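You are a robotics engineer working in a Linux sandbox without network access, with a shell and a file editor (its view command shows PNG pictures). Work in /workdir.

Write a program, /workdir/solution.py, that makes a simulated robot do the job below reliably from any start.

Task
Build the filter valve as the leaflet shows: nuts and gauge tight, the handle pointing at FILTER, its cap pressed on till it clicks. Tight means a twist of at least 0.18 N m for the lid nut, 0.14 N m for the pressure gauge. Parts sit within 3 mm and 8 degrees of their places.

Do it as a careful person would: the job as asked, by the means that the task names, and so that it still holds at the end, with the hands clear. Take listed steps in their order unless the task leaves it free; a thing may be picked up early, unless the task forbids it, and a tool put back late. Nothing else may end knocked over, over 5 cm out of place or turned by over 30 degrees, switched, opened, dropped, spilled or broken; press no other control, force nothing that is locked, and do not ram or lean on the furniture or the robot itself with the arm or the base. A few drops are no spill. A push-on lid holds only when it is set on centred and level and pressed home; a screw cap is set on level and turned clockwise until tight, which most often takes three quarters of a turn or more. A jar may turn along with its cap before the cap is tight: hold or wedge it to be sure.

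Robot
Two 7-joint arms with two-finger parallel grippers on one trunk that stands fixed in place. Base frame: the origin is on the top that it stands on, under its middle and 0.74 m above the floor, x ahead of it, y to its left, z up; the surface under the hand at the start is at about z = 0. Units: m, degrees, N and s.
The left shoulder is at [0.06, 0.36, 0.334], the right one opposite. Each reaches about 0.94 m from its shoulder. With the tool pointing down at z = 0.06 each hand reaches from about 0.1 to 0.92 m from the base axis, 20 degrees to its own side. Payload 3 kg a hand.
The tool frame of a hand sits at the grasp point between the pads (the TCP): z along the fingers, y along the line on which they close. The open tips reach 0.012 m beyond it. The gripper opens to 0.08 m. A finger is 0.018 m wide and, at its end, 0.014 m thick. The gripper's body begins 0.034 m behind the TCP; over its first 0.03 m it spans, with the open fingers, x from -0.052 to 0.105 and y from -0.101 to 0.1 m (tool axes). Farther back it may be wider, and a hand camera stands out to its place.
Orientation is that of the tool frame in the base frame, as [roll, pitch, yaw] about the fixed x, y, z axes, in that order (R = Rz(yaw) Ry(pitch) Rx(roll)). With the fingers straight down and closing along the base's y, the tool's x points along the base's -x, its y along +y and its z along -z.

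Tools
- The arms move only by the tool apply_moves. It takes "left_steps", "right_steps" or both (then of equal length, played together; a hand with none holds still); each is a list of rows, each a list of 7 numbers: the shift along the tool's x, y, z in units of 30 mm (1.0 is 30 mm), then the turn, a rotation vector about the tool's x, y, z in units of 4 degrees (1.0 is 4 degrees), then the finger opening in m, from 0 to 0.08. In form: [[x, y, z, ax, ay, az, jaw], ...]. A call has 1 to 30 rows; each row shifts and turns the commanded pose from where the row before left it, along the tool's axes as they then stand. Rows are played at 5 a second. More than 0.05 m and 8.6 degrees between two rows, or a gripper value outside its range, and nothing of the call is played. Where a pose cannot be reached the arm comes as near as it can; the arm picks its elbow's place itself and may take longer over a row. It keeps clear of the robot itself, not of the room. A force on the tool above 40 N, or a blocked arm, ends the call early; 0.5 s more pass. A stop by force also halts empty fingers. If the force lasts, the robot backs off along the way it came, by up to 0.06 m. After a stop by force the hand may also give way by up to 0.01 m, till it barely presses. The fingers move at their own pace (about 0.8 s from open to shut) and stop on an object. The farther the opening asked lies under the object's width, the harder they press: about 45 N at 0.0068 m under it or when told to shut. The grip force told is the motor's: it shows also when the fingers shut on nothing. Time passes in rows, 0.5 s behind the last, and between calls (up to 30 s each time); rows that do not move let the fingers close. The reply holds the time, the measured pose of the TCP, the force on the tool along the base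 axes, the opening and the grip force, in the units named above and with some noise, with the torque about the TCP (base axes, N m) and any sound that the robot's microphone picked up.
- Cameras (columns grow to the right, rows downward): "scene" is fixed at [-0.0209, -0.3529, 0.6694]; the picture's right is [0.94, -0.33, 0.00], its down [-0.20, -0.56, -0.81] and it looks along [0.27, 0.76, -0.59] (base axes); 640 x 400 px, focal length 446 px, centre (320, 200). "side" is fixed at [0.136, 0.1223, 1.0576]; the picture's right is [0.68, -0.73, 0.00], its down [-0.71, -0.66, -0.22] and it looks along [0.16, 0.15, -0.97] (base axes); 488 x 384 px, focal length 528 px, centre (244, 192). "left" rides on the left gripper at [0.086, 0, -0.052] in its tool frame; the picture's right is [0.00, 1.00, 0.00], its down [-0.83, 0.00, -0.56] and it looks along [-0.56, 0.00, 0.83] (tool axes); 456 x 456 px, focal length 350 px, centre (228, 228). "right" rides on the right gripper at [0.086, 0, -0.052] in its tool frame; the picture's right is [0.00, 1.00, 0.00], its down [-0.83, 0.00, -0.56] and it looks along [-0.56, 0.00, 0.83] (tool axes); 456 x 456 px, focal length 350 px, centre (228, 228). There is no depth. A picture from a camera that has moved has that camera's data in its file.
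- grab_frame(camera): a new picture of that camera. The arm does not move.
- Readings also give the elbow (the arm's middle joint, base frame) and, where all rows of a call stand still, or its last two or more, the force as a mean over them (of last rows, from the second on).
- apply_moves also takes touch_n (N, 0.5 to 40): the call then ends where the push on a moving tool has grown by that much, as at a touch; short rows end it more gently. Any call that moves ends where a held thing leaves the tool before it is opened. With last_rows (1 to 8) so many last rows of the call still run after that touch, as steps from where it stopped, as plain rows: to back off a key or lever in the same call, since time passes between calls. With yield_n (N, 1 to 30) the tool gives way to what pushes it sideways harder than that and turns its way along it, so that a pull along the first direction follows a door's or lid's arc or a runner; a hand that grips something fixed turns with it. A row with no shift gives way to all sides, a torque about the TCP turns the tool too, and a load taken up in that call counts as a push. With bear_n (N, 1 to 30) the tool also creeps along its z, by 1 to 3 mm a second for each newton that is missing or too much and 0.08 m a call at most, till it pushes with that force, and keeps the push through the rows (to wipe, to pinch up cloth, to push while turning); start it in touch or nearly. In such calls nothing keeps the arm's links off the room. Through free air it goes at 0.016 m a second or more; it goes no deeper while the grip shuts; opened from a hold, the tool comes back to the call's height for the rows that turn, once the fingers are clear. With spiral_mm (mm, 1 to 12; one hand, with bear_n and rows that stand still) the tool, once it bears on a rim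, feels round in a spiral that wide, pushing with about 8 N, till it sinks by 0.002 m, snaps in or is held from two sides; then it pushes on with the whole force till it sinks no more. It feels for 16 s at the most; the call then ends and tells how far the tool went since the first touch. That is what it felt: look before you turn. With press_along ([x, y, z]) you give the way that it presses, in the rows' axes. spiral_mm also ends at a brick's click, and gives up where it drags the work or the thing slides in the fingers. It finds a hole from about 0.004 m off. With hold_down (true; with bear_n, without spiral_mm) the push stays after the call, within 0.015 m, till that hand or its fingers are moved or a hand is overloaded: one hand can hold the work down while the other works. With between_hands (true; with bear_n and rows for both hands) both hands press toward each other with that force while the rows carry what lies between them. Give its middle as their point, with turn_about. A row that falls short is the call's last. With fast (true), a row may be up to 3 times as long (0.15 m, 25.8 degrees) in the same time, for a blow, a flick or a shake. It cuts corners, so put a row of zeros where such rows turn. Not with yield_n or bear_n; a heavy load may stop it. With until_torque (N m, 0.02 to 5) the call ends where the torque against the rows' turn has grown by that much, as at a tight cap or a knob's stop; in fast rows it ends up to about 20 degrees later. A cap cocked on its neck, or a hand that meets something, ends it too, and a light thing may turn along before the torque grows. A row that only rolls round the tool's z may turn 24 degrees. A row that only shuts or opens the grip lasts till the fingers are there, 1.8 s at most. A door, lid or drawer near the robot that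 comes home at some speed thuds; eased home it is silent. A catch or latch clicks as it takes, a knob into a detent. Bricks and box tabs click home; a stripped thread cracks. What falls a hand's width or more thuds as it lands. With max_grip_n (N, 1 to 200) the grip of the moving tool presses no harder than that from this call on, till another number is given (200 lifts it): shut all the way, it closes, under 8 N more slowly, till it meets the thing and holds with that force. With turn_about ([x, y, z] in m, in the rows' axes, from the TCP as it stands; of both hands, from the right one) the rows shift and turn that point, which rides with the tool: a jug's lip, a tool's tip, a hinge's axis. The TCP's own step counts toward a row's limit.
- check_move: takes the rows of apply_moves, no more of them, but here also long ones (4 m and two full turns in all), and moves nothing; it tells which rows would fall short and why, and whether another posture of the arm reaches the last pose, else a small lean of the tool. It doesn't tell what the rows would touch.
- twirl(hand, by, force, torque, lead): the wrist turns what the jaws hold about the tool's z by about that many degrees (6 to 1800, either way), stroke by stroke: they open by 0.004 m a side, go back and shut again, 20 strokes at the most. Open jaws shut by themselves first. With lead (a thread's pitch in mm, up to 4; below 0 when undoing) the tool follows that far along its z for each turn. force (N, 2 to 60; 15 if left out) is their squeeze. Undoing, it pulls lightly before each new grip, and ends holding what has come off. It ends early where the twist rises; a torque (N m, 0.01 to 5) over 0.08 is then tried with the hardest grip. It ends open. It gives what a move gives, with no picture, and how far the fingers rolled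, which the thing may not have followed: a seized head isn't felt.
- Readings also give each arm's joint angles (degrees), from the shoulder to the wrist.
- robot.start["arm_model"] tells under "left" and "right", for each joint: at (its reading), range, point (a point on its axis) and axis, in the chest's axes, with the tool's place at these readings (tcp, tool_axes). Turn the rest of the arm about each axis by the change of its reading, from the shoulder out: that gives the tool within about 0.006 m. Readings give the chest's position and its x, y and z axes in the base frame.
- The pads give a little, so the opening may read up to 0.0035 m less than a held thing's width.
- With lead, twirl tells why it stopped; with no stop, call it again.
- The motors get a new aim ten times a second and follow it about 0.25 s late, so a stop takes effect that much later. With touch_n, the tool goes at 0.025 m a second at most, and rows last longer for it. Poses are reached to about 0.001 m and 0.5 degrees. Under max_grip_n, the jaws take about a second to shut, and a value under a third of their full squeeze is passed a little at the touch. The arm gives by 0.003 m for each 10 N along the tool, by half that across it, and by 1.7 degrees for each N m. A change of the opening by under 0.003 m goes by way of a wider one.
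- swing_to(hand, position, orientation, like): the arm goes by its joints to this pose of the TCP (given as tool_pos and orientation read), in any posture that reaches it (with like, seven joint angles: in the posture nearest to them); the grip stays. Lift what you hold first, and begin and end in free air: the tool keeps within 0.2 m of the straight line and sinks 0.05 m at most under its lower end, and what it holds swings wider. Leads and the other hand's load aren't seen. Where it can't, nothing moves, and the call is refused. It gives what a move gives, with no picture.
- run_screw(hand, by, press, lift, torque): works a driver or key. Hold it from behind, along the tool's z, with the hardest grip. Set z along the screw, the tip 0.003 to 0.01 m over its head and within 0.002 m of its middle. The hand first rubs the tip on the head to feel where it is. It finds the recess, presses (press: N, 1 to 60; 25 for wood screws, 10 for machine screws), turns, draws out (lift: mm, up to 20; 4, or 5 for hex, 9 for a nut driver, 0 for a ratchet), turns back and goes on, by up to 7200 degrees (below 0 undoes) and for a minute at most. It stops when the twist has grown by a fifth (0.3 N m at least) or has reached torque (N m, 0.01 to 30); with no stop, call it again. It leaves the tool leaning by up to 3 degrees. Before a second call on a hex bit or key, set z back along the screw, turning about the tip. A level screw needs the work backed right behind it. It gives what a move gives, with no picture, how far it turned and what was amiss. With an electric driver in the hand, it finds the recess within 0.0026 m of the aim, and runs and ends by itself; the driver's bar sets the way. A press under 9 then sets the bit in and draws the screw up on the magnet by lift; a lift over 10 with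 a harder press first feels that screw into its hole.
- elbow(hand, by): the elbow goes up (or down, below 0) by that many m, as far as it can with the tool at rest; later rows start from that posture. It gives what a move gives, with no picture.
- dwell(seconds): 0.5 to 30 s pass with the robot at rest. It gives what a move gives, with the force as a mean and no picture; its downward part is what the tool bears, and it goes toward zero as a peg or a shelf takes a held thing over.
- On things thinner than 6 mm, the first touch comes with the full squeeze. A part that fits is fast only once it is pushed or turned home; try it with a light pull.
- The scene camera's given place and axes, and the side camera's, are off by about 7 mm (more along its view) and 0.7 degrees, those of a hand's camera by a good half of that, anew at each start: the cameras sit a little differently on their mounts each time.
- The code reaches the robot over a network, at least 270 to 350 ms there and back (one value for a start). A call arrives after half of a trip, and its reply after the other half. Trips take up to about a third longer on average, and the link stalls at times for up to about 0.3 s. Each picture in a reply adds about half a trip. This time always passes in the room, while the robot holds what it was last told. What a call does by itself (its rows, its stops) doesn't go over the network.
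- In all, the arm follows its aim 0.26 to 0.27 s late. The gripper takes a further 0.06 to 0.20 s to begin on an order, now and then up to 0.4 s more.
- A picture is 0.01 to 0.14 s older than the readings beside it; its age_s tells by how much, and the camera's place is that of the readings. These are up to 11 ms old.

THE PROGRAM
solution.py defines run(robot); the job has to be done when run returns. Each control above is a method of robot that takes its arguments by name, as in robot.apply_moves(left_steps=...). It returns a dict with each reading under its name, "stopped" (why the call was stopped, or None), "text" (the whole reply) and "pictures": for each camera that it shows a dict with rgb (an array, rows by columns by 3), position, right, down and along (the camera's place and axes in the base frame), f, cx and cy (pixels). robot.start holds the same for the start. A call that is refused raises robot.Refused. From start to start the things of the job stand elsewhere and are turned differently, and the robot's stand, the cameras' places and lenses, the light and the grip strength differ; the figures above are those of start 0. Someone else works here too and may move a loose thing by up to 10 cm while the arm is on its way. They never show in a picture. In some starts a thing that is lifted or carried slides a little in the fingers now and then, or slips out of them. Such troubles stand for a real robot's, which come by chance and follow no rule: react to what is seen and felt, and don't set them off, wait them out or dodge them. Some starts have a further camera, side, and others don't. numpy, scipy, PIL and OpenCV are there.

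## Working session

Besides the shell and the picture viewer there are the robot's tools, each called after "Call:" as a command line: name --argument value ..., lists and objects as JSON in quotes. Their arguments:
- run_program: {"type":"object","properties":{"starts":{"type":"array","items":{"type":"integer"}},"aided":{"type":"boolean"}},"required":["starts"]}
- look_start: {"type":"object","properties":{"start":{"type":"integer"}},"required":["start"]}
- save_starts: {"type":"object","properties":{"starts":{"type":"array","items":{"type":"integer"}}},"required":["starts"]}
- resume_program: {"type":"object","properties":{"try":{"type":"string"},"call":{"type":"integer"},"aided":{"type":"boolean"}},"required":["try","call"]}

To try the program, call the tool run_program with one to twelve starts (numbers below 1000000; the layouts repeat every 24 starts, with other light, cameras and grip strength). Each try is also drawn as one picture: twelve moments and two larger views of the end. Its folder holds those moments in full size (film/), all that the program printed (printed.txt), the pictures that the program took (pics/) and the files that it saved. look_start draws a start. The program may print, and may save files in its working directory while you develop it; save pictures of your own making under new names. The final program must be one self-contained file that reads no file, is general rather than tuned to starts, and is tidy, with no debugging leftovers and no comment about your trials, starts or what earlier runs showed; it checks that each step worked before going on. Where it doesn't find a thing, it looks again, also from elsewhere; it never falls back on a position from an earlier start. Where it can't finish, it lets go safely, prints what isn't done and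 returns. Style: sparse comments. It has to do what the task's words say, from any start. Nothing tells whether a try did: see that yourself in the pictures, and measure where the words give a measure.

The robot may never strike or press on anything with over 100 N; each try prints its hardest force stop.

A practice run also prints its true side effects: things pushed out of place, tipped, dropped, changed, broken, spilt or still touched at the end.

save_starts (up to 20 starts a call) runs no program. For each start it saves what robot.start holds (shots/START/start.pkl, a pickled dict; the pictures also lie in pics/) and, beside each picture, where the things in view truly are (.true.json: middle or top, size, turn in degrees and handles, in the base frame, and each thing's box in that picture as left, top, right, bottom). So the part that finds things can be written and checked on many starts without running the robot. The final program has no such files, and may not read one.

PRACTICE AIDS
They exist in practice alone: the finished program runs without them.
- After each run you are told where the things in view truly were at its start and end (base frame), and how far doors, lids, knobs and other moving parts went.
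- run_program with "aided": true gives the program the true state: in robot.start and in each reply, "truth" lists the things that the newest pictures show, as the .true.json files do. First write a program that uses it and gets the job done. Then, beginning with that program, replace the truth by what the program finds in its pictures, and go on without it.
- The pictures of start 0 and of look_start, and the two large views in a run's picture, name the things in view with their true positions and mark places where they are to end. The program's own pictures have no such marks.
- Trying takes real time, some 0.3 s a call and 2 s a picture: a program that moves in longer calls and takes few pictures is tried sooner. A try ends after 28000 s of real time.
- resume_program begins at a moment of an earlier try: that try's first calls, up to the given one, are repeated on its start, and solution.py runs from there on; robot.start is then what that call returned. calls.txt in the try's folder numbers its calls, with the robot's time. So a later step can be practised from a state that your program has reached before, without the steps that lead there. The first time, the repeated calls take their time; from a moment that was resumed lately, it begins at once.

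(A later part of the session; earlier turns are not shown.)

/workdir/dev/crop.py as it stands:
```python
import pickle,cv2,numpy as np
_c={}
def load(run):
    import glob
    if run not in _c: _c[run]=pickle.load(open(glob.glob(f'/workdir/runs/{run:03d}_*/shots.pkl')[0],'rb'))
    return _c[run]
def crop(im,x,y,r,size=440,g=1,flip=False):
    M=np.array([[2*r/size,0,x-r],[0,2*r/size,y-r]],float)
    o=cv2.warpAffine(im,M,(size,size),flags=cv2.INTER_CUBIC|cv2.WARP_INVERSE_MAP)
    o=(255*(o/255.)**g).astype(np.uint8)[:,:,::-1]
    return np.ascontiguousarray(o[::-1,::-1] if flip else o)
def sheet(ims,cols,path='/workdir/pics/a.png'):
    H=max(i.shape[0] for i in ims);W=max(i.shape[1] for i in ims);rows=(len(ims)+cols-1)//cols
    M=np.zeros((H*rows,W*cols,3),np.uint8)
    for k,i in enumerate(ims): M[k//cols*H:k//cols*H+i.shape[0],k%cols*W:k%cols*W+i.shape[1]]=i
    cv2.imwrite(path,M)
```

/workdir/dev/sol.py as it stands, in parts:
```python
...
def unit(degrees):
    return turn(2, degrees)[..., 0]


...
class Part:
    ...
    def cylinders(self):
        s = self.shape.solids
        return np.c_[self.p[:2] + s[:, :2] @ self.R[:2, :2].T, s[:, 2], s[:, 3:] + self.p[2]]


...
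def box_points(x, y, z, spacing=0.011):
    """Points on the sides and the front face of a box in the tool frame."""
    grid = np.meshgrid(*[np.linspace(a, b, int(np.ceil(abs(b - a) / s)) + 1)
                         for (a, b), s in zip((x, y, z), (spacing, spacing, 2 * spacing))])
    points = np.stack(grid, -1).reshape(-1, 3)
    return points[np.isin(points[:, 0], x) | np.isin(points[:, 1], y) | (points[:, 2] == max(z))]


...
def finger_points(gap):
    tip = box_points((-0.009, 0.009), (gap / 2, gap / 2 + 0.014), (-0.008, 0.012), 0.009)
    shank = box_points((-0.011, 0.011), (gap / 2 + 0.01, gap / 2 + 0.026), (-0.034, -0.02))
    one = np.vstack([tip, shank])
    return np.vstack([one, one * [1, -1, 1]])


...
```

View /workdir/pics/a.png

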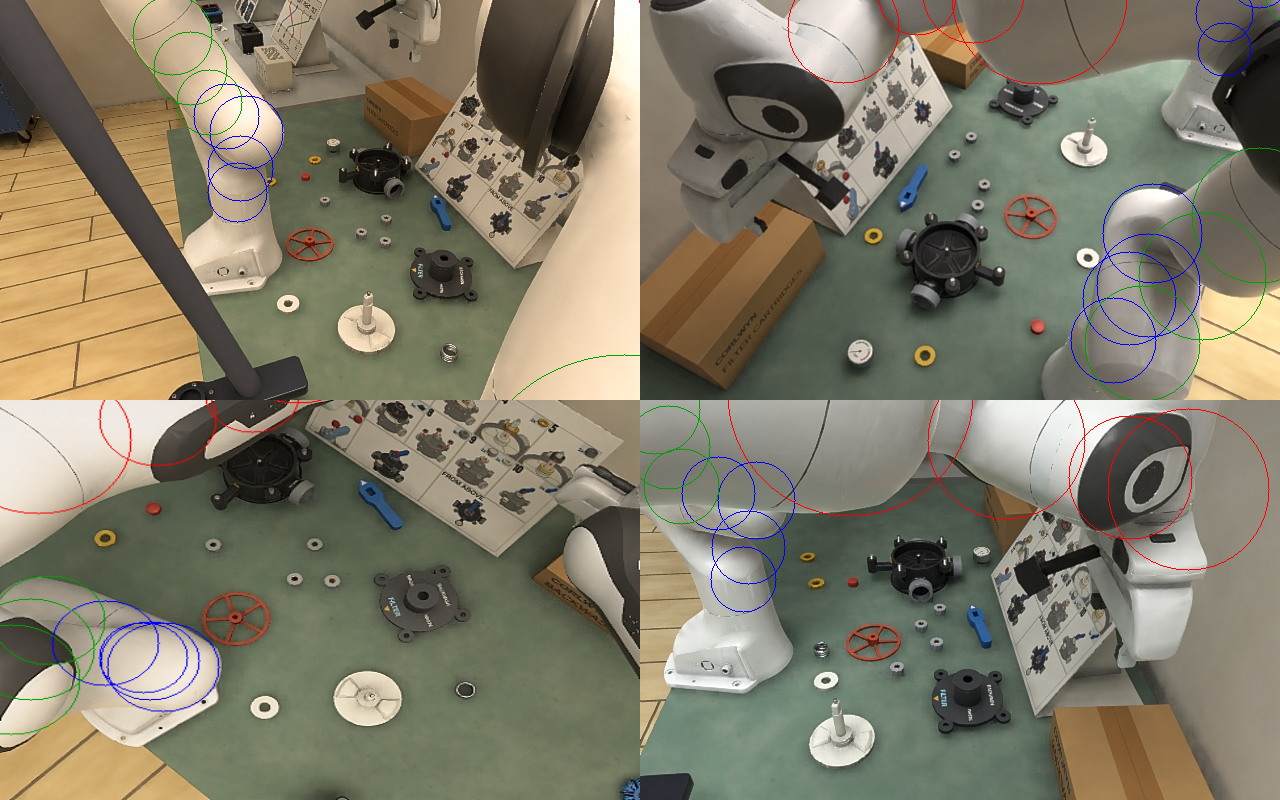

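```bash
cd /workdir/dev; cat > t35.py <<'E'
from tr import *
O=pickle.load(open('/workdir/runs/024_start2/oracle.pkl','rb'))
G={'fin':finger_points(.047),'palm':box_points((-0.031, 0.031), (-0.101, 0.101), (-0.078, -0.034)),'back':box_points((-0.052, -0.04), (-0.019, 0.019), (-0.08, -0.04)),'cam':box_points((0.072, 0.107), (-0.015, 0.015), (-0.07, -0.036))}
for az,lean,yaw,r,R,z,T in O:
    s=[]
    for k,g in G.items():
        p=r*unit(az)+[0,0,z]+g@R.T; rr=np.hypot(*p[:,:2].T); i=rr.argmin(); s.append('%s %3.0f@%3.0f'%(k,rr[i]*1000,p[i,2]*1000))
    print(az,lean,yaw,'%.0f'%(r*1000),*s)
E
python t35.py; cat th.py; python th.py '02[56]*' | cut -c1-200 | head -90
```

```text
0 -50 180 126 fin 113@ 15 palm 132@ 61 back 182@ 11 cam  85@121
0 -50 160 128 fin 105@ 15 palm 126@ 61 back 178@ 11 cam  84@121
0 -50 140 128 fin  94@ 15 palm 104@ 61 back 166@ 11 cam  88@121
0 -42 180 141 fin 128@ 13 palm 140@ 62 back 197@ 19 cam  85@114
0 -42 160 141 fin 118@ 13 palm 132@ 62 back 191@ 19 cam  84@114
0 -42 140 137 fin 103@ 13 palm 105@ 62 back 175@ 19 cam  88@114
0 -30 180 163 fin 151@ 10 palm 153@ 61 back 218@ 31 cam  89@101
0 -30 140 148 fin 115@ 10 palm 104@ 61 back 185@ 31 cam  89@101
0 0 0 156 fin 148@ 47 palm 125@ 91 back 104@ 93 cam 228@ 83
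0 0 20 157 fin 137@ 47 palm 117@ 91 back 102@ 93 cam 223@ 83
0 0 140 167 fin 130@ 47 palm  97@ 91 back 190@ 93 cam  95@ 83
0 10 0 146 fin 137@  4 palm 122@ 53 back 102@ 63 cam 223@ 38
0 10 20 148 fin 129@  4 palm 115@ 53 back 100@ 63 cam 219@ 38
0 20 0 137 fin 127@  7 palm 119@ 58 back 102@ 71 cam 217@ 25
0 20 20 139 fin 118@  7 palm 113@ 58 back  99@ 71 cam 213@ 25
0 20 35 141 fin 111@  7 palm  98@ 58 back 101@ 71 cam 206@ 25
0 26 0 129 fin 118@  9 palm 117@ 60 back 100@ 75 cam 210@ 17
0 26 20 133 fin 112@  9 palm 112@ 60 back  99@ 75 cam 208@ 17
90 -50 180 114 fin 102@ 15 palm 121@ 61 back 171@ 11 cam  73@121
90 -50 160 116 fin  94@ 15 palm 115@ 61 back 167@ 11 cam  72@121
90 -50 140 116 fin  83@ 15 palm  95@ 61 back 156@ 11 cam  77@121
90 -42 180 129 fin 117@ 13 palm 129@ 62 back 186@ 19 cam  74@114
90 -42 160 129 fin 107@ 13 palm 121@ 62 back 180@ 19 cam  72@114
90 -42 140 126 fin  92@ 13 palm  96@ 62 back 165@ 19 cam  77@114
90 -30 180 150 fin 138@ 10 palm 140@ 61 back 205@ 31 cam  76@101
90 -30 140 139 fin 106@ 10 palm  96@ 61 back 176@ 31 cam  81@101
90 0 0 143 fin 136@ 21 palm 112@ 91 back  91@ 93 cam 215@ 83
90 0 20 144 fin 125@ 47 palm 105@ 91 back  89@ 93 cam 210@ 83
90 0 140 186 fin 149@ 47 palm 113@ 91 back 208@ 93 cam 110@ 83
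90 10 0 133 fin 124@  4 palm 109@ 53 back  89@ 63 cam 210@ 38
90 10 20 137 fin 118@  4 palm 104@ 53 back  89@ 63 cam 208@ 38
90 20 0 124 fin 114@  7 palm 106@ 58 back  89@ 71 cam 204@ 25
90 20 20 128 fin 107@  7 palm 102@ 58 back  88@ 71 cam 202@ 25
90 20 35 150 fin 121@  7 palm 105@ 58 back 110@ 71 cam 215@ 25
90 26 0 118 fin 107@  9 palm 105@ 60 back  89@ 75 cam 199@ 17
90 26 20 124 fin 103@  9 palm 103@ 60 back  90@ 75 cam 199@ 17
import sys,glob,pickle,numpy as np
from sol import *
KIND={'filter valve body':'body','spider gasket':'gasket','valve rotor':'rotor','spring seat':'seat','valve spring':'spring','valve lid':'lid','thrust collar':'collar','valve handle':'handle','lid nut':'nut','stem cap':'cap','pressure gauge':'gauge'}
np.set_printoptions(precision=1,suppress=True,linewidth=200)
for d in sorted(glob.glob('/workdir/runs/'+sys.argv[1])):
    S=pickle.load(open(d+'/shots.pkl','rb')); print(d)
    for i,s in enumerate(S):
        if not s['held'] or not s['truth']: continue
        sh=Shot(s,s['mount'],s['gap']); p,R=sh.tool
        T=[t for t in s['truth'] if KIND.get(t['name'])==s['held']]
        if not T: print(i,s['held'],'unseen'); continue
        t=min(T,key=lambda t:np.linalg.norm(t['centre']-p))
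        print(i,s['tag'],s['held'],R.T@(t['centre']-p)*1000,'yaw',round(wrap(t['yaw']-heading(R[:,0])),1),'tilt',t['tilt'],'foot',round(1000*(p[2]-t['foot_top_z'][0]),1))
/workdir/runs/025_start21
13 59 pick gasket [-0.4 -0.   8.4] yaw -133.9 tilt 0 foot 17.4
14 72 bring gasket [-0.7  0.4  9.4] yaw -134.1 tilt 0 foot 17.4
/workdir/runs/025_start4
13 57 pick gasket [-0.   0.2 10.8] yaw -65.0 tilt 0 foot 19.6
15 79 pick gasket [ 1.  -0.2  9.7] yaw -33.0 tilt 0 foot 18.7
16 86 bring gasket [ 1.2  0.3 10.7] yaw -33.3 tilt 0 foot 18.7
19 107 pick rotor [12.5  0.7 37. ] yaw -90.5 tilt 0 foot 89.1
21 131 pick rotor [ 0.8  0.6 37.3] yaw -90.0 tilt 0 foot 87.3
22 142 bring rotor [ 1.  -0.  41.2] yaw -90.1 tilt 0 foot 91.2
23 154 bring rotor [ 0.4 -0.1 46.3] yaw -90.1 tilt 1 foot 97.3
26 175 pick seat [1.2 0.8 9.4] yaw 103.9 tilt 0 foot 13.4
27 187 bring seat [1.2 0.5 9.1] yaw 103.8 tilt 0 foot 13.1
30 204 pick spring [ 1.5 -0.1  4.1] yaw -7.1 tilt 0 foot 14.1
31 212 bring spring [ 1.5 -0.5  4.8] yaw -6.8 tilt 0 foot 13.8
34 231 pick seat [ 2.1  0.3 11.2] yaw 0.2 tilt 0 foot 15.2
36 253 pick seat [ 0.8 -0.6  9.6] yaw 125.1 tilt 0 foot 13.6
37 260 bring seat [0.  0.  9.9] yaw 125.3 tilt 0 foot 13.9
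40 277 pick lid [ 5.  -1.2 26.8] yaw -71.0 tilt 0 foot 54.8
/workdir/runs/026_start21
13 64 pick gasket [ 0.2 -0.6  8.5] yaw -89.0 tilt 0 foot 17.5
16 84 pick gasket [-1.1  0.1  7.9] yaw -86.8 tilt 0 foot 16.9
17 96 bring gasket [-1.6  0.1  8.2] yaw -87.1 tilt 0 foot 17.2
22 137 pick rotor [ 8.7  0.3 36.7] yaw -90.4 tilt 0 foot 86.2
26 169 pick rotor [-1.1  0.3 37. ] yaw -90.1 tilt 0 foot 87.0
29 191 pick rotor [-1.   0.6 36.6] yaw -89.4 tilt 0 foot 86.6
30 209 bring rotor [-1.5  0.  40.7] yaw -90.2 tilt 1 foot 91.7
31 222 bring rotor [ 0.5  0.1 40.5] yaw -89.6 tilt 0 foot 90.5
34 244 pick seat [-1.4  0.3  8.6] yaw 109.2 tilt 0 foot 12.6
35 251 bring seat [-1.4  0.3  9.1] yaw 109.0 tilt 0 foot 13.1
38 271 pick spring [-1.1  0.1  4.3] yaw -37.8 tilt 0 foot 14.3
39 279 bring spring [-1.5  0.9  5.3] yaw -37.3 tilt 0 foot 14.3
42 298 pick seat [-0.2 -0.2  8.7] yaw -23.9 tilt 0 foot 12.7
43 307 bring seat [-0.3 -0.3  8.5] yaw -24.1 tilt 0 foot 12.5
46 324 pick lid [ 0.2  3.8 26.6] yaw -155.1 tilt 0 foot 54.6
47 334 bring lid [ 0.8  3.1 30.2] yaw -154.0 tilt 0 foot 58.2
50 355 pick nut [-1.1 -0.2  6.8] yaw 0.0 tilt 0 foot 14.8
51 361 bring nut [-0.8  0.1  7.2] yaw 0.1 tilt 0 foot 15.2
52 373 bring nut [-0.1 -0.   6.3] yaw -0.1 tilt 0 foot 14.3
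/workdir/runs/026_start28
13 59 pick gasket [ 2.  -0.2 10.9] yaw -64.9 tilt 0 foot 20.1
15 80 pick gasket [ 0.3 -0.1  9.8] yaw -37.1 tilt 0 foot 18.8
16 87 bring gasket [ 0.5 -0.3 10.5] yaw -37.7 tilt 0 foot 19.5
19 107 pick rotor [-12.8   0.1  36.8] yaw 90.4 tilt 0 foot 89.0
21 128 pick rotor [-0.5  0.2 37.7] yaw 89.8 tilt 0 foot 87.7
22 139 bring rotor [-1.1 -0.  36.5] yaw 90.2 tilt 0 foot 87.5
25 159 pick seat [0.6 0.3 8.6] yaw -0.9 tilt 0 foot 12.6
26 172 bring seat [-0.2  0.5  8.8] yaw -0.7 tilt 0 foot 12.8
29 189 pick spring [0.7 0.6 4.4] yaw -7.0 tilt 0 foot 14.4
30 196 bring spring [1.1 0.5 4.9] yaw -6.4 tilt 0 foot 14.9
33 215 pick seat [ 1.5 -0.5 11.5] yaw 0.0 tilt 0 foot 15.3
35 236 pick seat [0.1 0.5 9.4] yaw 134.9 tilt 0 foot 13.5
36 243 bring seat [0.9 0.3 9.6] yaw 135.8 tilt 0 foot 13.6
39 261 pick lid [ 1.6 -3.7 27.3] yaw -10.9 tilt 0 foot 55.3
40 271 bring lid [ 1.1 -3.6 27.9] yaw -7.8 tilt 0 foot 55.9
43 295 pick nut [ 0.5 -0.3  6.3] yaw 109.2 tilt 0 foot 14.3
45 315 pick nut [ 0.9 -0.5  6.8] yaw -107.0 tilt 0 foot 14.8
46 332 bring nut [ 1.5 -0.3  9.4] yaw -107.8 tilt 1 foot 17.4
49 373 pick nut [0.2 0.3 6. ] yaw 36.0 tilt 0 foot 14.0
50 388 bring nut [0.7 0.5 6.1] yaw 36.0 tilt 0 foot 14.1
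53 432 pick nut [-1.2 -0.3  8.2] yaw -42.1 tilt 0 foot 16.2
54 440 bring nut [-0.3 -0.1  8.2] yaw -41.9 tilt 0 foot 16.2
57 487 pick nut [ 0.3 -0.   6.8] yaw 26.2 tilt 0 foot 14.8
/workdir/runs/026_start45
14 64 pick gasket [-0.5 -0.2  9.6] yaw -74.1 tilt 0 foot 18.6
15 77 bring gasket [ 0.  -0.4 10.6] yaw -73.5 tilt 0 foot 19.6
16 88 bring gasket [ 0.8 -0.3 10.8] yaw -73.0 tilt 0 foot 18.8
19 108 pick rotor [14.5 -0.3 36.1] yaw -90.0 tilt 0 foot 88.5
21 128 pick rotor [-0.1  0.1 38. ] yaw -89.3 tilt 0 foot 88.0
22 139 bring rotor [ 0.   0.5 37.3] yaw -89.3 tilt 0 foot 88.3
25 157 pick seat [ 0.6  0.2 10. ] yaw 108.9 tilt 0 foot 14.0
26 164 bring seat [1.2 0.7 9.4] yaw 108.7 tilt 0 foot 13.4
29 183 pick spring [ 1.1 -0.2  5.5] yaw -37.0 tilt 0 foot 15.5
30 191 bring spring [1.3 0.  5.7] yaw -36.5 tilt 0 foot 14.7
33 211 pick seat [ 1.3 -0.1  9.4] yaw 36.1 tilt 0 foot 13.4
34 220 bring seat [ 1.8 -0.7  9.1] yaw 36.1 tilt 0 foot 13.1
37 237 pick lid [ 4.2  1.  27.2] yaw -94.9 tilt 0 foot 55.2
38 243 bring lid [ 4.3  0.5 26.9] yaw -97.8 tilt 0 foot 54.9
41 263 pick nut [1.  0.5 7. ] yaw 13.9 tilt 0 foot 15.0
42 269 bring nut [0.5 0.2 7.2] yaw 13.8 tilt 0 foot 15.2
45 311 pick nut [0.5 0.5 7.1] yaw -100.9 tilt 0 foot 15.1
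46 320 bring nut [ 0.7 -0.5  6.9] yaw -101.0 tilt 0 foot 14.9
52 385 pick nut [1.2 0.3 6.2] yaw 7.2 tilt 0 foot 14.2
53 395 bring nut [1.2 0.1 6.5] yaw 7.1 tilt 0 foot 14.5
56 439 pick nut [0.7 0.1 7. ] yaw -171.0 tilt 0 foot 15.0
57 450 bring nut [-0.  -0.5  6.8] yaw -170.8 tilt 0 foot 14.8
72 722 pick gauge [ 2.7 -0.1 10.4] yaw 116.9 tilt 0 foot 25.4
73 733 bring gauge [ 2.1 -0.5 10.9] yaw 116.6 tilt 0 foot 25.9
74 751 bring gauge [ 1.9 -0.3 10.5] yaw 116.8 tilt 1 foot 26.4
76 772 pick gauge [ 0.   0.4 11.5] yaw 102.1 tilt 0 foot 26.5
```

```bash
cd /workdir/dev; cat > t36.py <<'E'
from tv import *
def draw(J,extra=()):
    room=J.room; H=(room.field<0).sum(2)*room.CELL
    im=cv2.resize(cv2.applyColorMap((H/.27*255).clip(0,255).astype(np.uint8),cv2.COLORMAP_VIRIDIS),None,fx=3,fy=3,interpolation=cv2.INTER_NEAREST)
    px=lambda p:(int((p[1]-room.LOW[1])/room.CELL*3+1.5),int((p[0]-room.LOW[0])/room.CELL*3+1.5))
    for c in np.vstack([room.MAST]+[p.cylinders() for p in room.parts]): cv2.circle(im,px(c),int(c[2]/room.CELL*3),(255,255,255),1)
    for y in(-.36,.36): cv2.circle(im,px((.06,y)),30,(0,0,255),1)
    for p in extra: cv2.circle(im,px(p),2,(0,255,255),-1)
    return im
if __name__=='__main__':
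    ims=[draw(pickle.load(open(f'/workdir/runs/{r}/ck_{k}.pkl','rb'))[0]) for r,k in (('026_start52',12),('026_start45',12),('026_start28',1),('026_start21',1))]
    cv2.imwrite('/workdir/pics/a.png',np.vstack([np.hstack(ims[:2]),np.hstack(ims[2:])]))
E
python t36.py
```

```text
(no output)
```

View /workdir/pics/a.png

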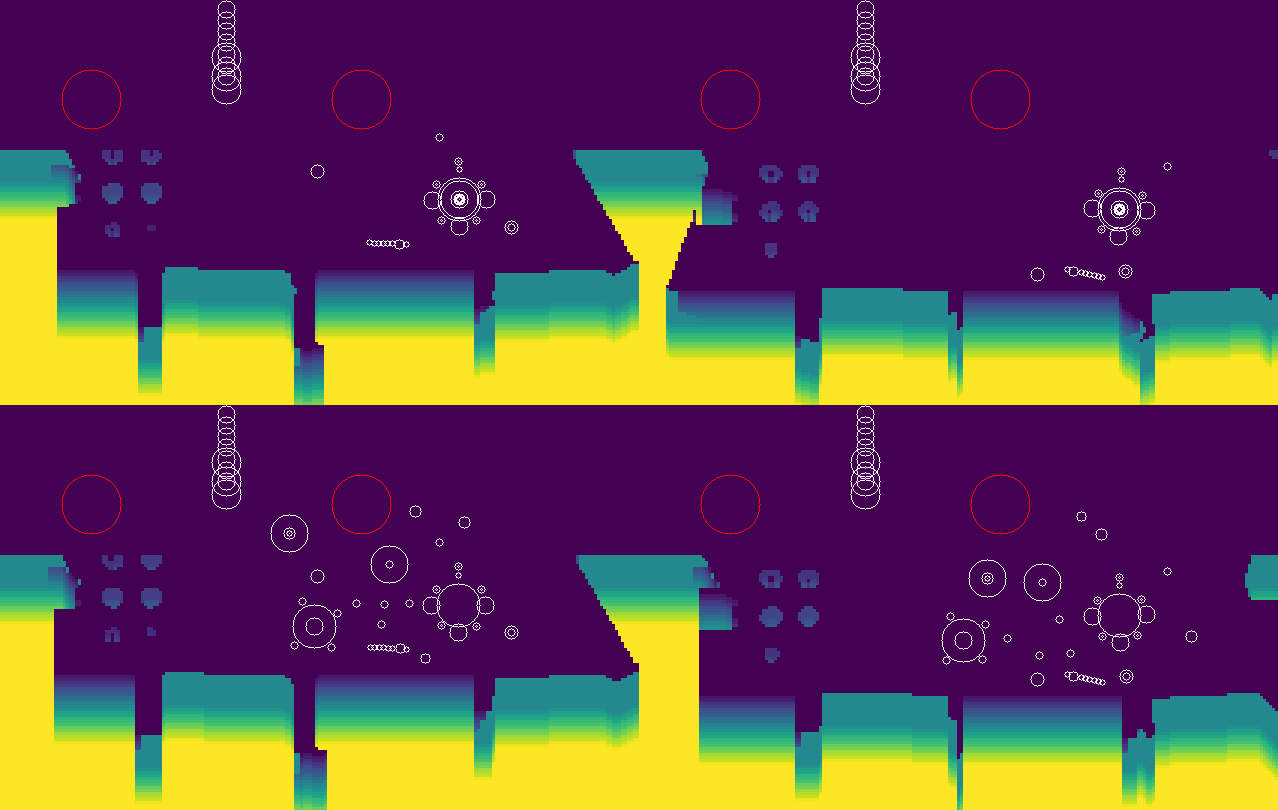

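```bash
cd /workdir; ls; wc -l src/*.py; cat src/00_head.py src/10_kin.py src/20_parts.py
```

```text
build.sh
dev
ed.py
lay.py
lay2.py
lg.py
mont.py
pics
runs
shm.py
shots
solution.py
sp.py
src
start0
tm.py
   10 src/00_head.py
  134 src/10_kin.py
  152 src/20_parts.py
  213 src/30_vision.py
   95 src/35_find.py
  330 src/40_arm.py
  147 src/50_look.py
  262 src/55_hands.py
  327 src/60_job.py
 1670 total
"""Builds the filter valve as its leaflet shows, with the left hand and its camera."""

from functools import cached_property

import cv2
import numpy as np
from scipy import linalg, ndimage, optimize
from scipy.spatial.transform import Rotation


# ---------------------------------------------------------------- geometry

def turn(axis, degrees):
    """Rotation matrices about x, y or z (0, 1, 2) for any array of angles."""
    a = np.radians(np.asarray(degrees, float))
    i, j = (axis + 1) % 3, (axis + 2) % 3
    m = np.zeros(a.shape + (3, 3))
    m[..., axis, axis] = 1
    m[..., i, i] = m[..., j, j] = np.cos(a)
    m[..., j, i] = np.sin(a)
    m[..., i, j] = -np.sin(a)
    return m


def wrap(angle, period=360.0):
    return (angle + period / 2) % period - period / 2


def heading(v):
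    return float(np.degrees(np.arctan2(v[1], v[0])))


def unit(degrees):
    return turn(2, degrees)[..., 0]


def rotvec(m):
    return Rotation.from_matrix(m).as_rotvec(degrees=True)


def from_rotvec(v):
    return Rotation.from_rotvec(v, degrees=True).as_matrix()


def tool_axes(yaw, lean=0.0, roll=0.0):
    """Fingers down with the camera toward `yaw`; lean tips the hand toward its camera, roll toward a finger."""
    return turn(2, yaw) @ turn(1, lean) @ turn(0, 180.0 + np.asarray(roll))


# ---------------------------------------------------------------- arm model

UPPER, CRANK, FOREARM, WRIST, FLANGE = 0.316, 0.0825, 0.384, 0.088, 0.207

# Balls round the links: (link, x, y, z, radius).
BALLS = np.array([
    (0, 0, 0, -0.30, 0.072), (0, 0, 0, -0.23, 0.064), (0, -0.08, 0, -0.28, 0.08),
    (1, 0, 0, -0.16, 0.058), (1, 0, -0.03, -0.09, 0.06), (1, 0, -0.07, 0, 0.06), (1, 0, 0, 0, 0.058),
    (2, 0, 0.07, 0, 0.06), (2, 0, 0.03, 0.09, 0.06), (2, 0, 0, 0.16, 0.058),
    (3, 0, 0, 0.22, 0.058), (3, 0.045, 0.03, 0.275, 0.058),
    (4, 0, 0.055, 0, 0.056), (4, 0, -0.055, 0, 0.056), (4, -0.04, -0.03, 0.045, 0.058), (4, -0.0825, 0, 0.1, 0.058),
    (5, 0, 0, -0.225, 0.058), (5, 0, 0.045, -0.16, 0.04), (5, 0, 0.08, -0.09, 0.035), (5, 0, 0.075, 0, 0.055),
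    (6, 0, 0, 0, 0.052), (6, -0.088, 0, -0.035, 0.048), (6, -0.088, 0, 0.02, 0.048),
    (7, 0, 0, -0.125, 0.047), (7, 0.09, 0, -0.058, 0.02), (7, -0.035, 0, -0.065, 0.02), (7, 0, 0, -0.005, 0.018),
    *[(7, 0, y, z, 0.03) for y in (-0.075, -0.025, 0.025, 0.075) for z in (-0.062, -0.1)]])
BALL_LINK, BALL_AT, BALL_RADIUS = BALLS[:, 0].astype(int), BALLS[:, 1:4], BALLS[:, 4]
TRUNK, LIMB = BALL_LINK <= 2, BALL_LINK >= 5


class Kinematics:
    def __init__(self, start, hand):
        model = start["arm_model"][hand]
        self.shoulder = np.array(model["point"][0]) + start["chest position"]
        self.limits = np.array(model["range"], float)
        side = np.sign(model["axis"][0][2])
        self.sign = np.array([side, 1, side, 1, side, 1, side])

    def frames(self, q):
        """Origins and axes of the stand, the six links and the tool."""
        a = np.asarray(q, float) * self.sign
        axes = [np.broadcast_to(np.eye(3), a.shape[:-1] + (3, 3))]
        for joint in range(7):
            axes.append(axes[-1] @ turn(1 if joint % 2 else 2, a[..., joint]))
        shoulder = np.broadcast_to(self.shoulder, a.shape[:-1] + (3,))
        elbow = shoulder + axes[3] @ [CRANK, 0, UPPER]
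        wrist = elbow + axes[4] @ [-CRANK, 0, FOREARM]
        tcp = wrist + axes[6] @ [-WRIST, 0, FLANGE]
        return np.stack([shoulder] * 4 + [elbow, wrist, wrist, tcp], -2), np.stack(axes, -3)

    def tool(self, q):
        origins, axes = self.frames(q)
        return origins[..., 7, :], axes[..., 7, :, :]

    def balls(self, q):
        origins, axes = self.frames(q)
        return origins[..., BALL_LINK, :] + (axes[..., BALL_LINK, :, :] @ BALL_AT[..., None])[..., 0]

    def slack(self, q):
        return np.minimum(q - self.limits[:, 0], self.limits[:, 1] - q)

    def postures(self, p, R, step=4.0):
        """All joint angles that give this tool pose, sampled along the last joint."""
        q7 = np.arange(self.limits[6, 0] + step / 2, self.limits[6, 1], step) * self.sign[6]
        R6 = R @ turn(2, -q7)
        reach = p - R6 @ [-WRIST, 0, FLANGE] - self.shoulder
        l1, l2 = np.hypot(UPPER, CRANK), np.hypot(FOREARM, CRANK)
        found = []
        with np.errstate(invalid="ignore"):
            bend = np.arccos(((reach ** 2).sum(1) - l1 ** 2 - l2 ** 2) / (2 * l1 * l2))
            q4 = np.degrees(np.arctan(CRANK / UPPER) + np.arctan(CRANK / FOREARM) + bend)
            v4 = turn(1, -q4) @ [CRANK, 0, UPPER] + [-CRANK, 0, FOREARM]
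            v6 = np.einsum("nij,ni->nj", R6, reach)
            spread = np.arccos(v4[:, 2] / np.hypot(v6[:, 0], v6[:, 2]))
            for way in (-1, 1):
                q6 = wrap(np.degrees(way * spread - np.arctan2(v6[:, 0], v6[:, 2])) - 70) + 70
                u = np.einsum("nij,nj->ni", turn(1, q6), v6)
                q5 = wrap(np.degrees(np.arctan2(0, v4[:, 0]) - np.arctan2(u[:, 1], u[:, 0])))
                R3 = R6 @ turn(1, -q6) @ turn(2, -q5) @ turn(1, -q4)
                for s in (-1, 1):
                    q1 = np.degrees(np.arctan2(s * R3[:, 1, 2], s * R3[:, 0, 2]))
                    q2 = s * np.degrees(np.arccos(R3[:, 2, 2]))
                    q3 = np.degrees(np.arctan2(s * R3[:, 2, 1], -s * R3[:, 2, 0]))
                    found.append(np.stack([q1, q2, q3, q4, q5, q6, q7], 1) * self.sign)
            found = np.concatenate(found)
            return found[(self.slack(found) > 0).all(1)]

    def follow(self, q, p, R, steps=6):
        """Carry postures to a nearby pose with the least joint motion; also tells which of them arrive."""
        q = np.array(q, float)
        for left in [*range(steps, 0, -1), 1, 1]:
            origins, axes = self.frames(q)
            tcp = origins[:, 7]
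            joint = np.stack([axes[:, k + 1, :, 1 if k % 2 else 2] for k in range(7)], 1) * self.sign[:, None]
            J = np.concatenate([np.cross(joint, tcp[:, None] - origins[:, 1:]), 0.2 * joint], 2)
            miss = np.c_[p - tcp, 0.2 * np.radians(rotvec(R @ axes[:, 7].transpose(0, 2, 1)))]
            push = np.linalg.solve(J.transpose(0, 2, 1) @ J + 1e-5 * np.eye(6), miss[..., None] / left)
            q = q + np.degrees(J @ push)[..., 0]
        return q, np.linalg.norm(miss, axis=1) < 0.002


def ball_gap(a, b, use_a=slice(None), use_b=slice(None)):
    apart = np.linalg.norm(a[..., use_a, None, :] - b[..., None, use_b, :], axis=-1)
    return (apart - BALL_RADIUS[use_a, None] - BALL_RADIUS[use_b]).min((-1, -2))


# ---------------------------------------------------------------- the parts

class Shape:
    """A part in its own frame (given in mm): upright cylinders, and the circles and lines that show as edges."""

    def __init__(self, solids, rims=(), lines=(), sides=()):
        self.solids = self.opaque = np.array(solids, float).reshape(-1, 5) / 1000
        self.sides = np.array(sides, float).reshape(-1, 5) / 1000
        points, tangents = [np.zeros((0, 3))], [np.zeros((0, 3))]
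        for x, y, r, z in rims:
            angles = np.linspace(0, 360, int(np.clip(4 * r, 20, 110)), endpoint=False)
            points.append([x, y, z] + r * unit(angles))
            tangents.append(unit(angles + 90))
        for x0, y0, x1, y1, z in lines:
            run = np.array([x1 - x0, y1 - y0, 0.0])
            share = np.linspace(0.1, 0.9, max(3, int(np.linalg.norm(run) / 2)))
            points.append([x0, y0, z] + share[:, None] * run)
            tangents.append(np.tile(run / np.linalg.norm(run), (len(share), 1)))
        self.points, self.tangents = np.vstack(points) / 1000, np.vstack(tangents)
        self.radius = (np.hypot(*self.solids[:, :2].T) + self.solids[:, 2]).max()
        self.height = self.solids[:, 4].max()

    @property
    def footprint(self):
        """Points round the part's outline, at the level of its foot."""
        return np.vstack([[x, y, 0] + r * unit(np.linspace(0, 360, int(400 * r) + 5, endpoint=False))
                          for x, y, r in np.unique(self.solids[:, :3], axis=0)])

    def edges(self, eye):
        """Edge points and their directions as seen from `eye`, with the cylinders' outlines."""
        points, tangents = [self.points], [self.tangents]
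        for x, y, r, z0, z1 in self.sides:
            toward = eye[:2] - [x, y]
            far = np.linalg.norm(toward)
            if far > 2 * r:
                heights = np.arange(z0 + 0.001, z1, 0.0015)[:, None] * [0, 0, 1]
                for way in (-1, 1):
                    points.append([x, y, 0] + r * unit(heading(toward) + way * np.degrees(np.arccos(r / far))) + heights)
                    tangents.append(np.tile([0.0, 0, 1], (len(heights), 1)))
        return np.vstack(points), np.vstack(tangents)


class Assembly(Shape):
    """The body together with the parts that have been fitted to it."""

    def __init__(self, fitted=()):
        super().__init__(BODY_SOLIDS, BODY_RIMS)
        for kind, at in fitted:
            shape, at = SHAPES[kind], np.array(at) / 1000
            shift = np.array([at[0], at[1], 0, at[2], at[2]])
            self.solids = self.opaque = np.vstack([self.solids, shape.solids + shift])
            self.sides = np.vstack([self.sides, shape.sides + shift])
            self.points = np.vstack([self.points, shape.points + at])
            self.tangents = np.vstack([self.tangents, shape.tangents])
        self.height = self.solids[:, 4].max()


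class Coil(Shape):
    def __init__(self, r, wire, pitch, top, turns):
        super().__init__([(0, 0, r + wire, 0, top + wire)])
        self.wire, self.angles = wire / 1000, np.linspace(-360 * turns, 0, int(60 * turns))
        self.middle = (r * unit(self.angles) + (top + pitch * self.angles / 360)[:, None] * [0, 0, 1]) / 1000
        self.along = unit(self.angles + 90) + [0, 0, pitch / (2 * np.pi * r)]
        self.opaque = np.zeros((0, 5))

    def edges(self, eye):
        """The outlines of the wire's end turns, where they stand against the background."""
        out = np.cross(self.along, eye - self.middle)
        out *= self.wire / np.linalg.norm(out, axis=1, keepdims=True)
        facing = unit(self.angles) @ unit(heading(eye))
        top, bottom = self.angles > -355, self.angles < self.angles[0] + 355
        outer, inner = (top & (facing < 0.2)) | (bottom & (facing > 0.2)), top & (facing > 0.3)
        return (np.vstack([(self.middle + out)[outer], (self.middle - out)[inner]]),
                np.vstack([self.along[outer], self.along[inner]]))


def outline(corners, z):
    return [(*a, *b, z) for a, b in zip(corners, corners[1:] + corners[:1])]


def mirrored(half):
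    return half + [(-x, y) for x, y in reversed(half) if x]


def ring(r, hole, h):
    return Shape([(0, 0, r, 0, h)], [(0, 0, r - 0.1, 0.5), (0, 0, r, h - 0.4), (0, 0, hole, h)])


def spokes():
    for angle in range(90, 450, 72):
        out, across = unit(angle)[:2], unit(angle + 90)[:2]
        for way in (-2.6, 2.6):
            yield (*(13 * out + way * across), *(46 * out + way * across), 5)


# The gauge post, the lid's FILTER mark and the handle's tip all lie toward -y.
STUDS = [(59.25, -41.47), (-59.25, -41.47), (-46.47, 55.39), (46.47, 55.39)]
POST = (0, -102.4)
PORTS = [(72, 0), (-72, 0), (0, 72)]
BODY_SOLIDS = ([(0, 0, 60, 0, 66), (*POST, 10.8, 25, 61.5), (*POST, 4.5, 0, 68.5), (0, -80, 10, 25, 46)]
               + [(*s, 12.4, 54, 66) for s in STUDS] + [(*s, 4, 0, 82) for s in STUDS]
               + [(*p, 24, 0, 48) for p in PORTS])
BODY_RIMS = ([(0, 0, 59.9, 66.1), (0, 0, 55.1, 66.1), (*POST, 10.8, 61.5), (*POST, 3.9, 68.5)]
             + [(*s, 12.36, 66) for s in STUDS] + [(*s, 3.2, 82) for s in STUDS])
SECTOR = [(17.5, 9, 42, 22.3, 8.5), (42, 22.3, 47.5, 0, 8.5), (21, 7, 41, 17.5, 15.5)]
HANDLE_OUTLINE = mirrored([(0, -33.8), (15, -12), (15, 14), (9, 25.5), (9.8, 81), (4, 88)])

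SHAPES = {
    "gasket": Shape([(0, 0, 53.3, 0, 5), (0, 0, 11, 0, 17)],
                    [(0, 0, 53.1, 5), (0, 0, 47.1, 5), (0, 0, 10.9, 17), (0, 0, 4.2, 17)], spokes()),
    "rotor": Shape([(0, 0, 51.3, 0, 8.5), (0, 0, 16.5, 0, 23), (0, 0, 8, 0, 94), (0, 0, 2.5, 0, 100.5)],
                   [(0, 0, 51.2, 8.5), (0, 0, 16.4, 23)],
                   [(x0 * x, y0 * y, x1 * x, y1 * y, z) for x0, y0, x1, y1, z in SECTOR for x in (-1, 1) for y in (-1, 1)],
                   [(0, 0, 7.7, 30, 74)]),
    "seat": ring(17, 9.6, 8),
    "collar": ring(21.3, 8.2, 8),
    "spring": Coil(12.9, 1.4, 4.0, 17.8, 4),
    "lid": Shape([(0, 0, 60.7, 0, 14), (0, 0, 24.5, 0, 56)] + [(*s, 12.4, 6, 14) for s in STUDS],
                 [(0, 0, 60.6, 14), (0, 0, 24.4, 56), (0, 0, 8.4, 56)]
                 + [(*s, r, 14) for s in STUDS for r in (12.4, 4.55)]),
    "nut": Shape([(0, 0, 12.4, 0, 16)], [(0, 0, 12.2, 16), (0, 0, 4.3, 16), (0, 0, 6.2, 16)]),
    "gauge": Shape([(0, 0, 21, 11, 30), (0, 0, 12, 0, 11)], [(0, 0, 19.4, 30.2)], sides=[(0, 0, 21, 12, 28)]),
    "handle": Shape([(0, 0, 15, 0, 18), (0, -17, 9, 0, 18)] + [(0, y, 9, 0, 18) for y in range(20, 81, 12)],
                    lines=outline(HANDLE_OUTLINE, 17.8) + outline(mirrored([(5.6, -8.5), (5.6, 8.5)]), 18)
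                    + outline(mirrored([(0, -29.7), (5.3, -19.3)]), 18)),
    "cap": Shape([(0, 0, 12.3, 0, 11.5)], [(0, 0, 12.3, 0.3), (0, 0, 11.7, 11.4)], sides=[(0, 0, 12.3, 0, 10)]),
}


# The turn after which a part looks the same again; the round ones are left out.
PERIODS = {"body": 360, "gasket": 72, "rotor": 180, "spring": 360, "lid": 360, "handle": 360}


class Part:
    def __init__(self, kind, xy, yaw=0.0):
        self.kind, self.shape = kind, Assembly() if kind == "body" else SHAPES[kind]
        self.p, self.R = np.array([xy[0], xy[1], 0.0]), turn(2, yaw)
        self.freedom, self.score = [0, 1, 5] if kind in PERIODS else [0, 1], 0.0

    @property
    def yaw(self):
        return heading(self.R[:, 0])

    def at(self, x=0.0, y=0.0, z=0.0):
        """The place of a point given in the part's own mm."""
        return self.p + self.R @ [x, y, z] / 1000

    def cylinders(self):
        s = self.shape.solids
        return np.c_[self.p[:2] + s[:, :2] @ self.R[:2, :2].T, s[:, 2], s[:, 3:] + self.p[2]]
```

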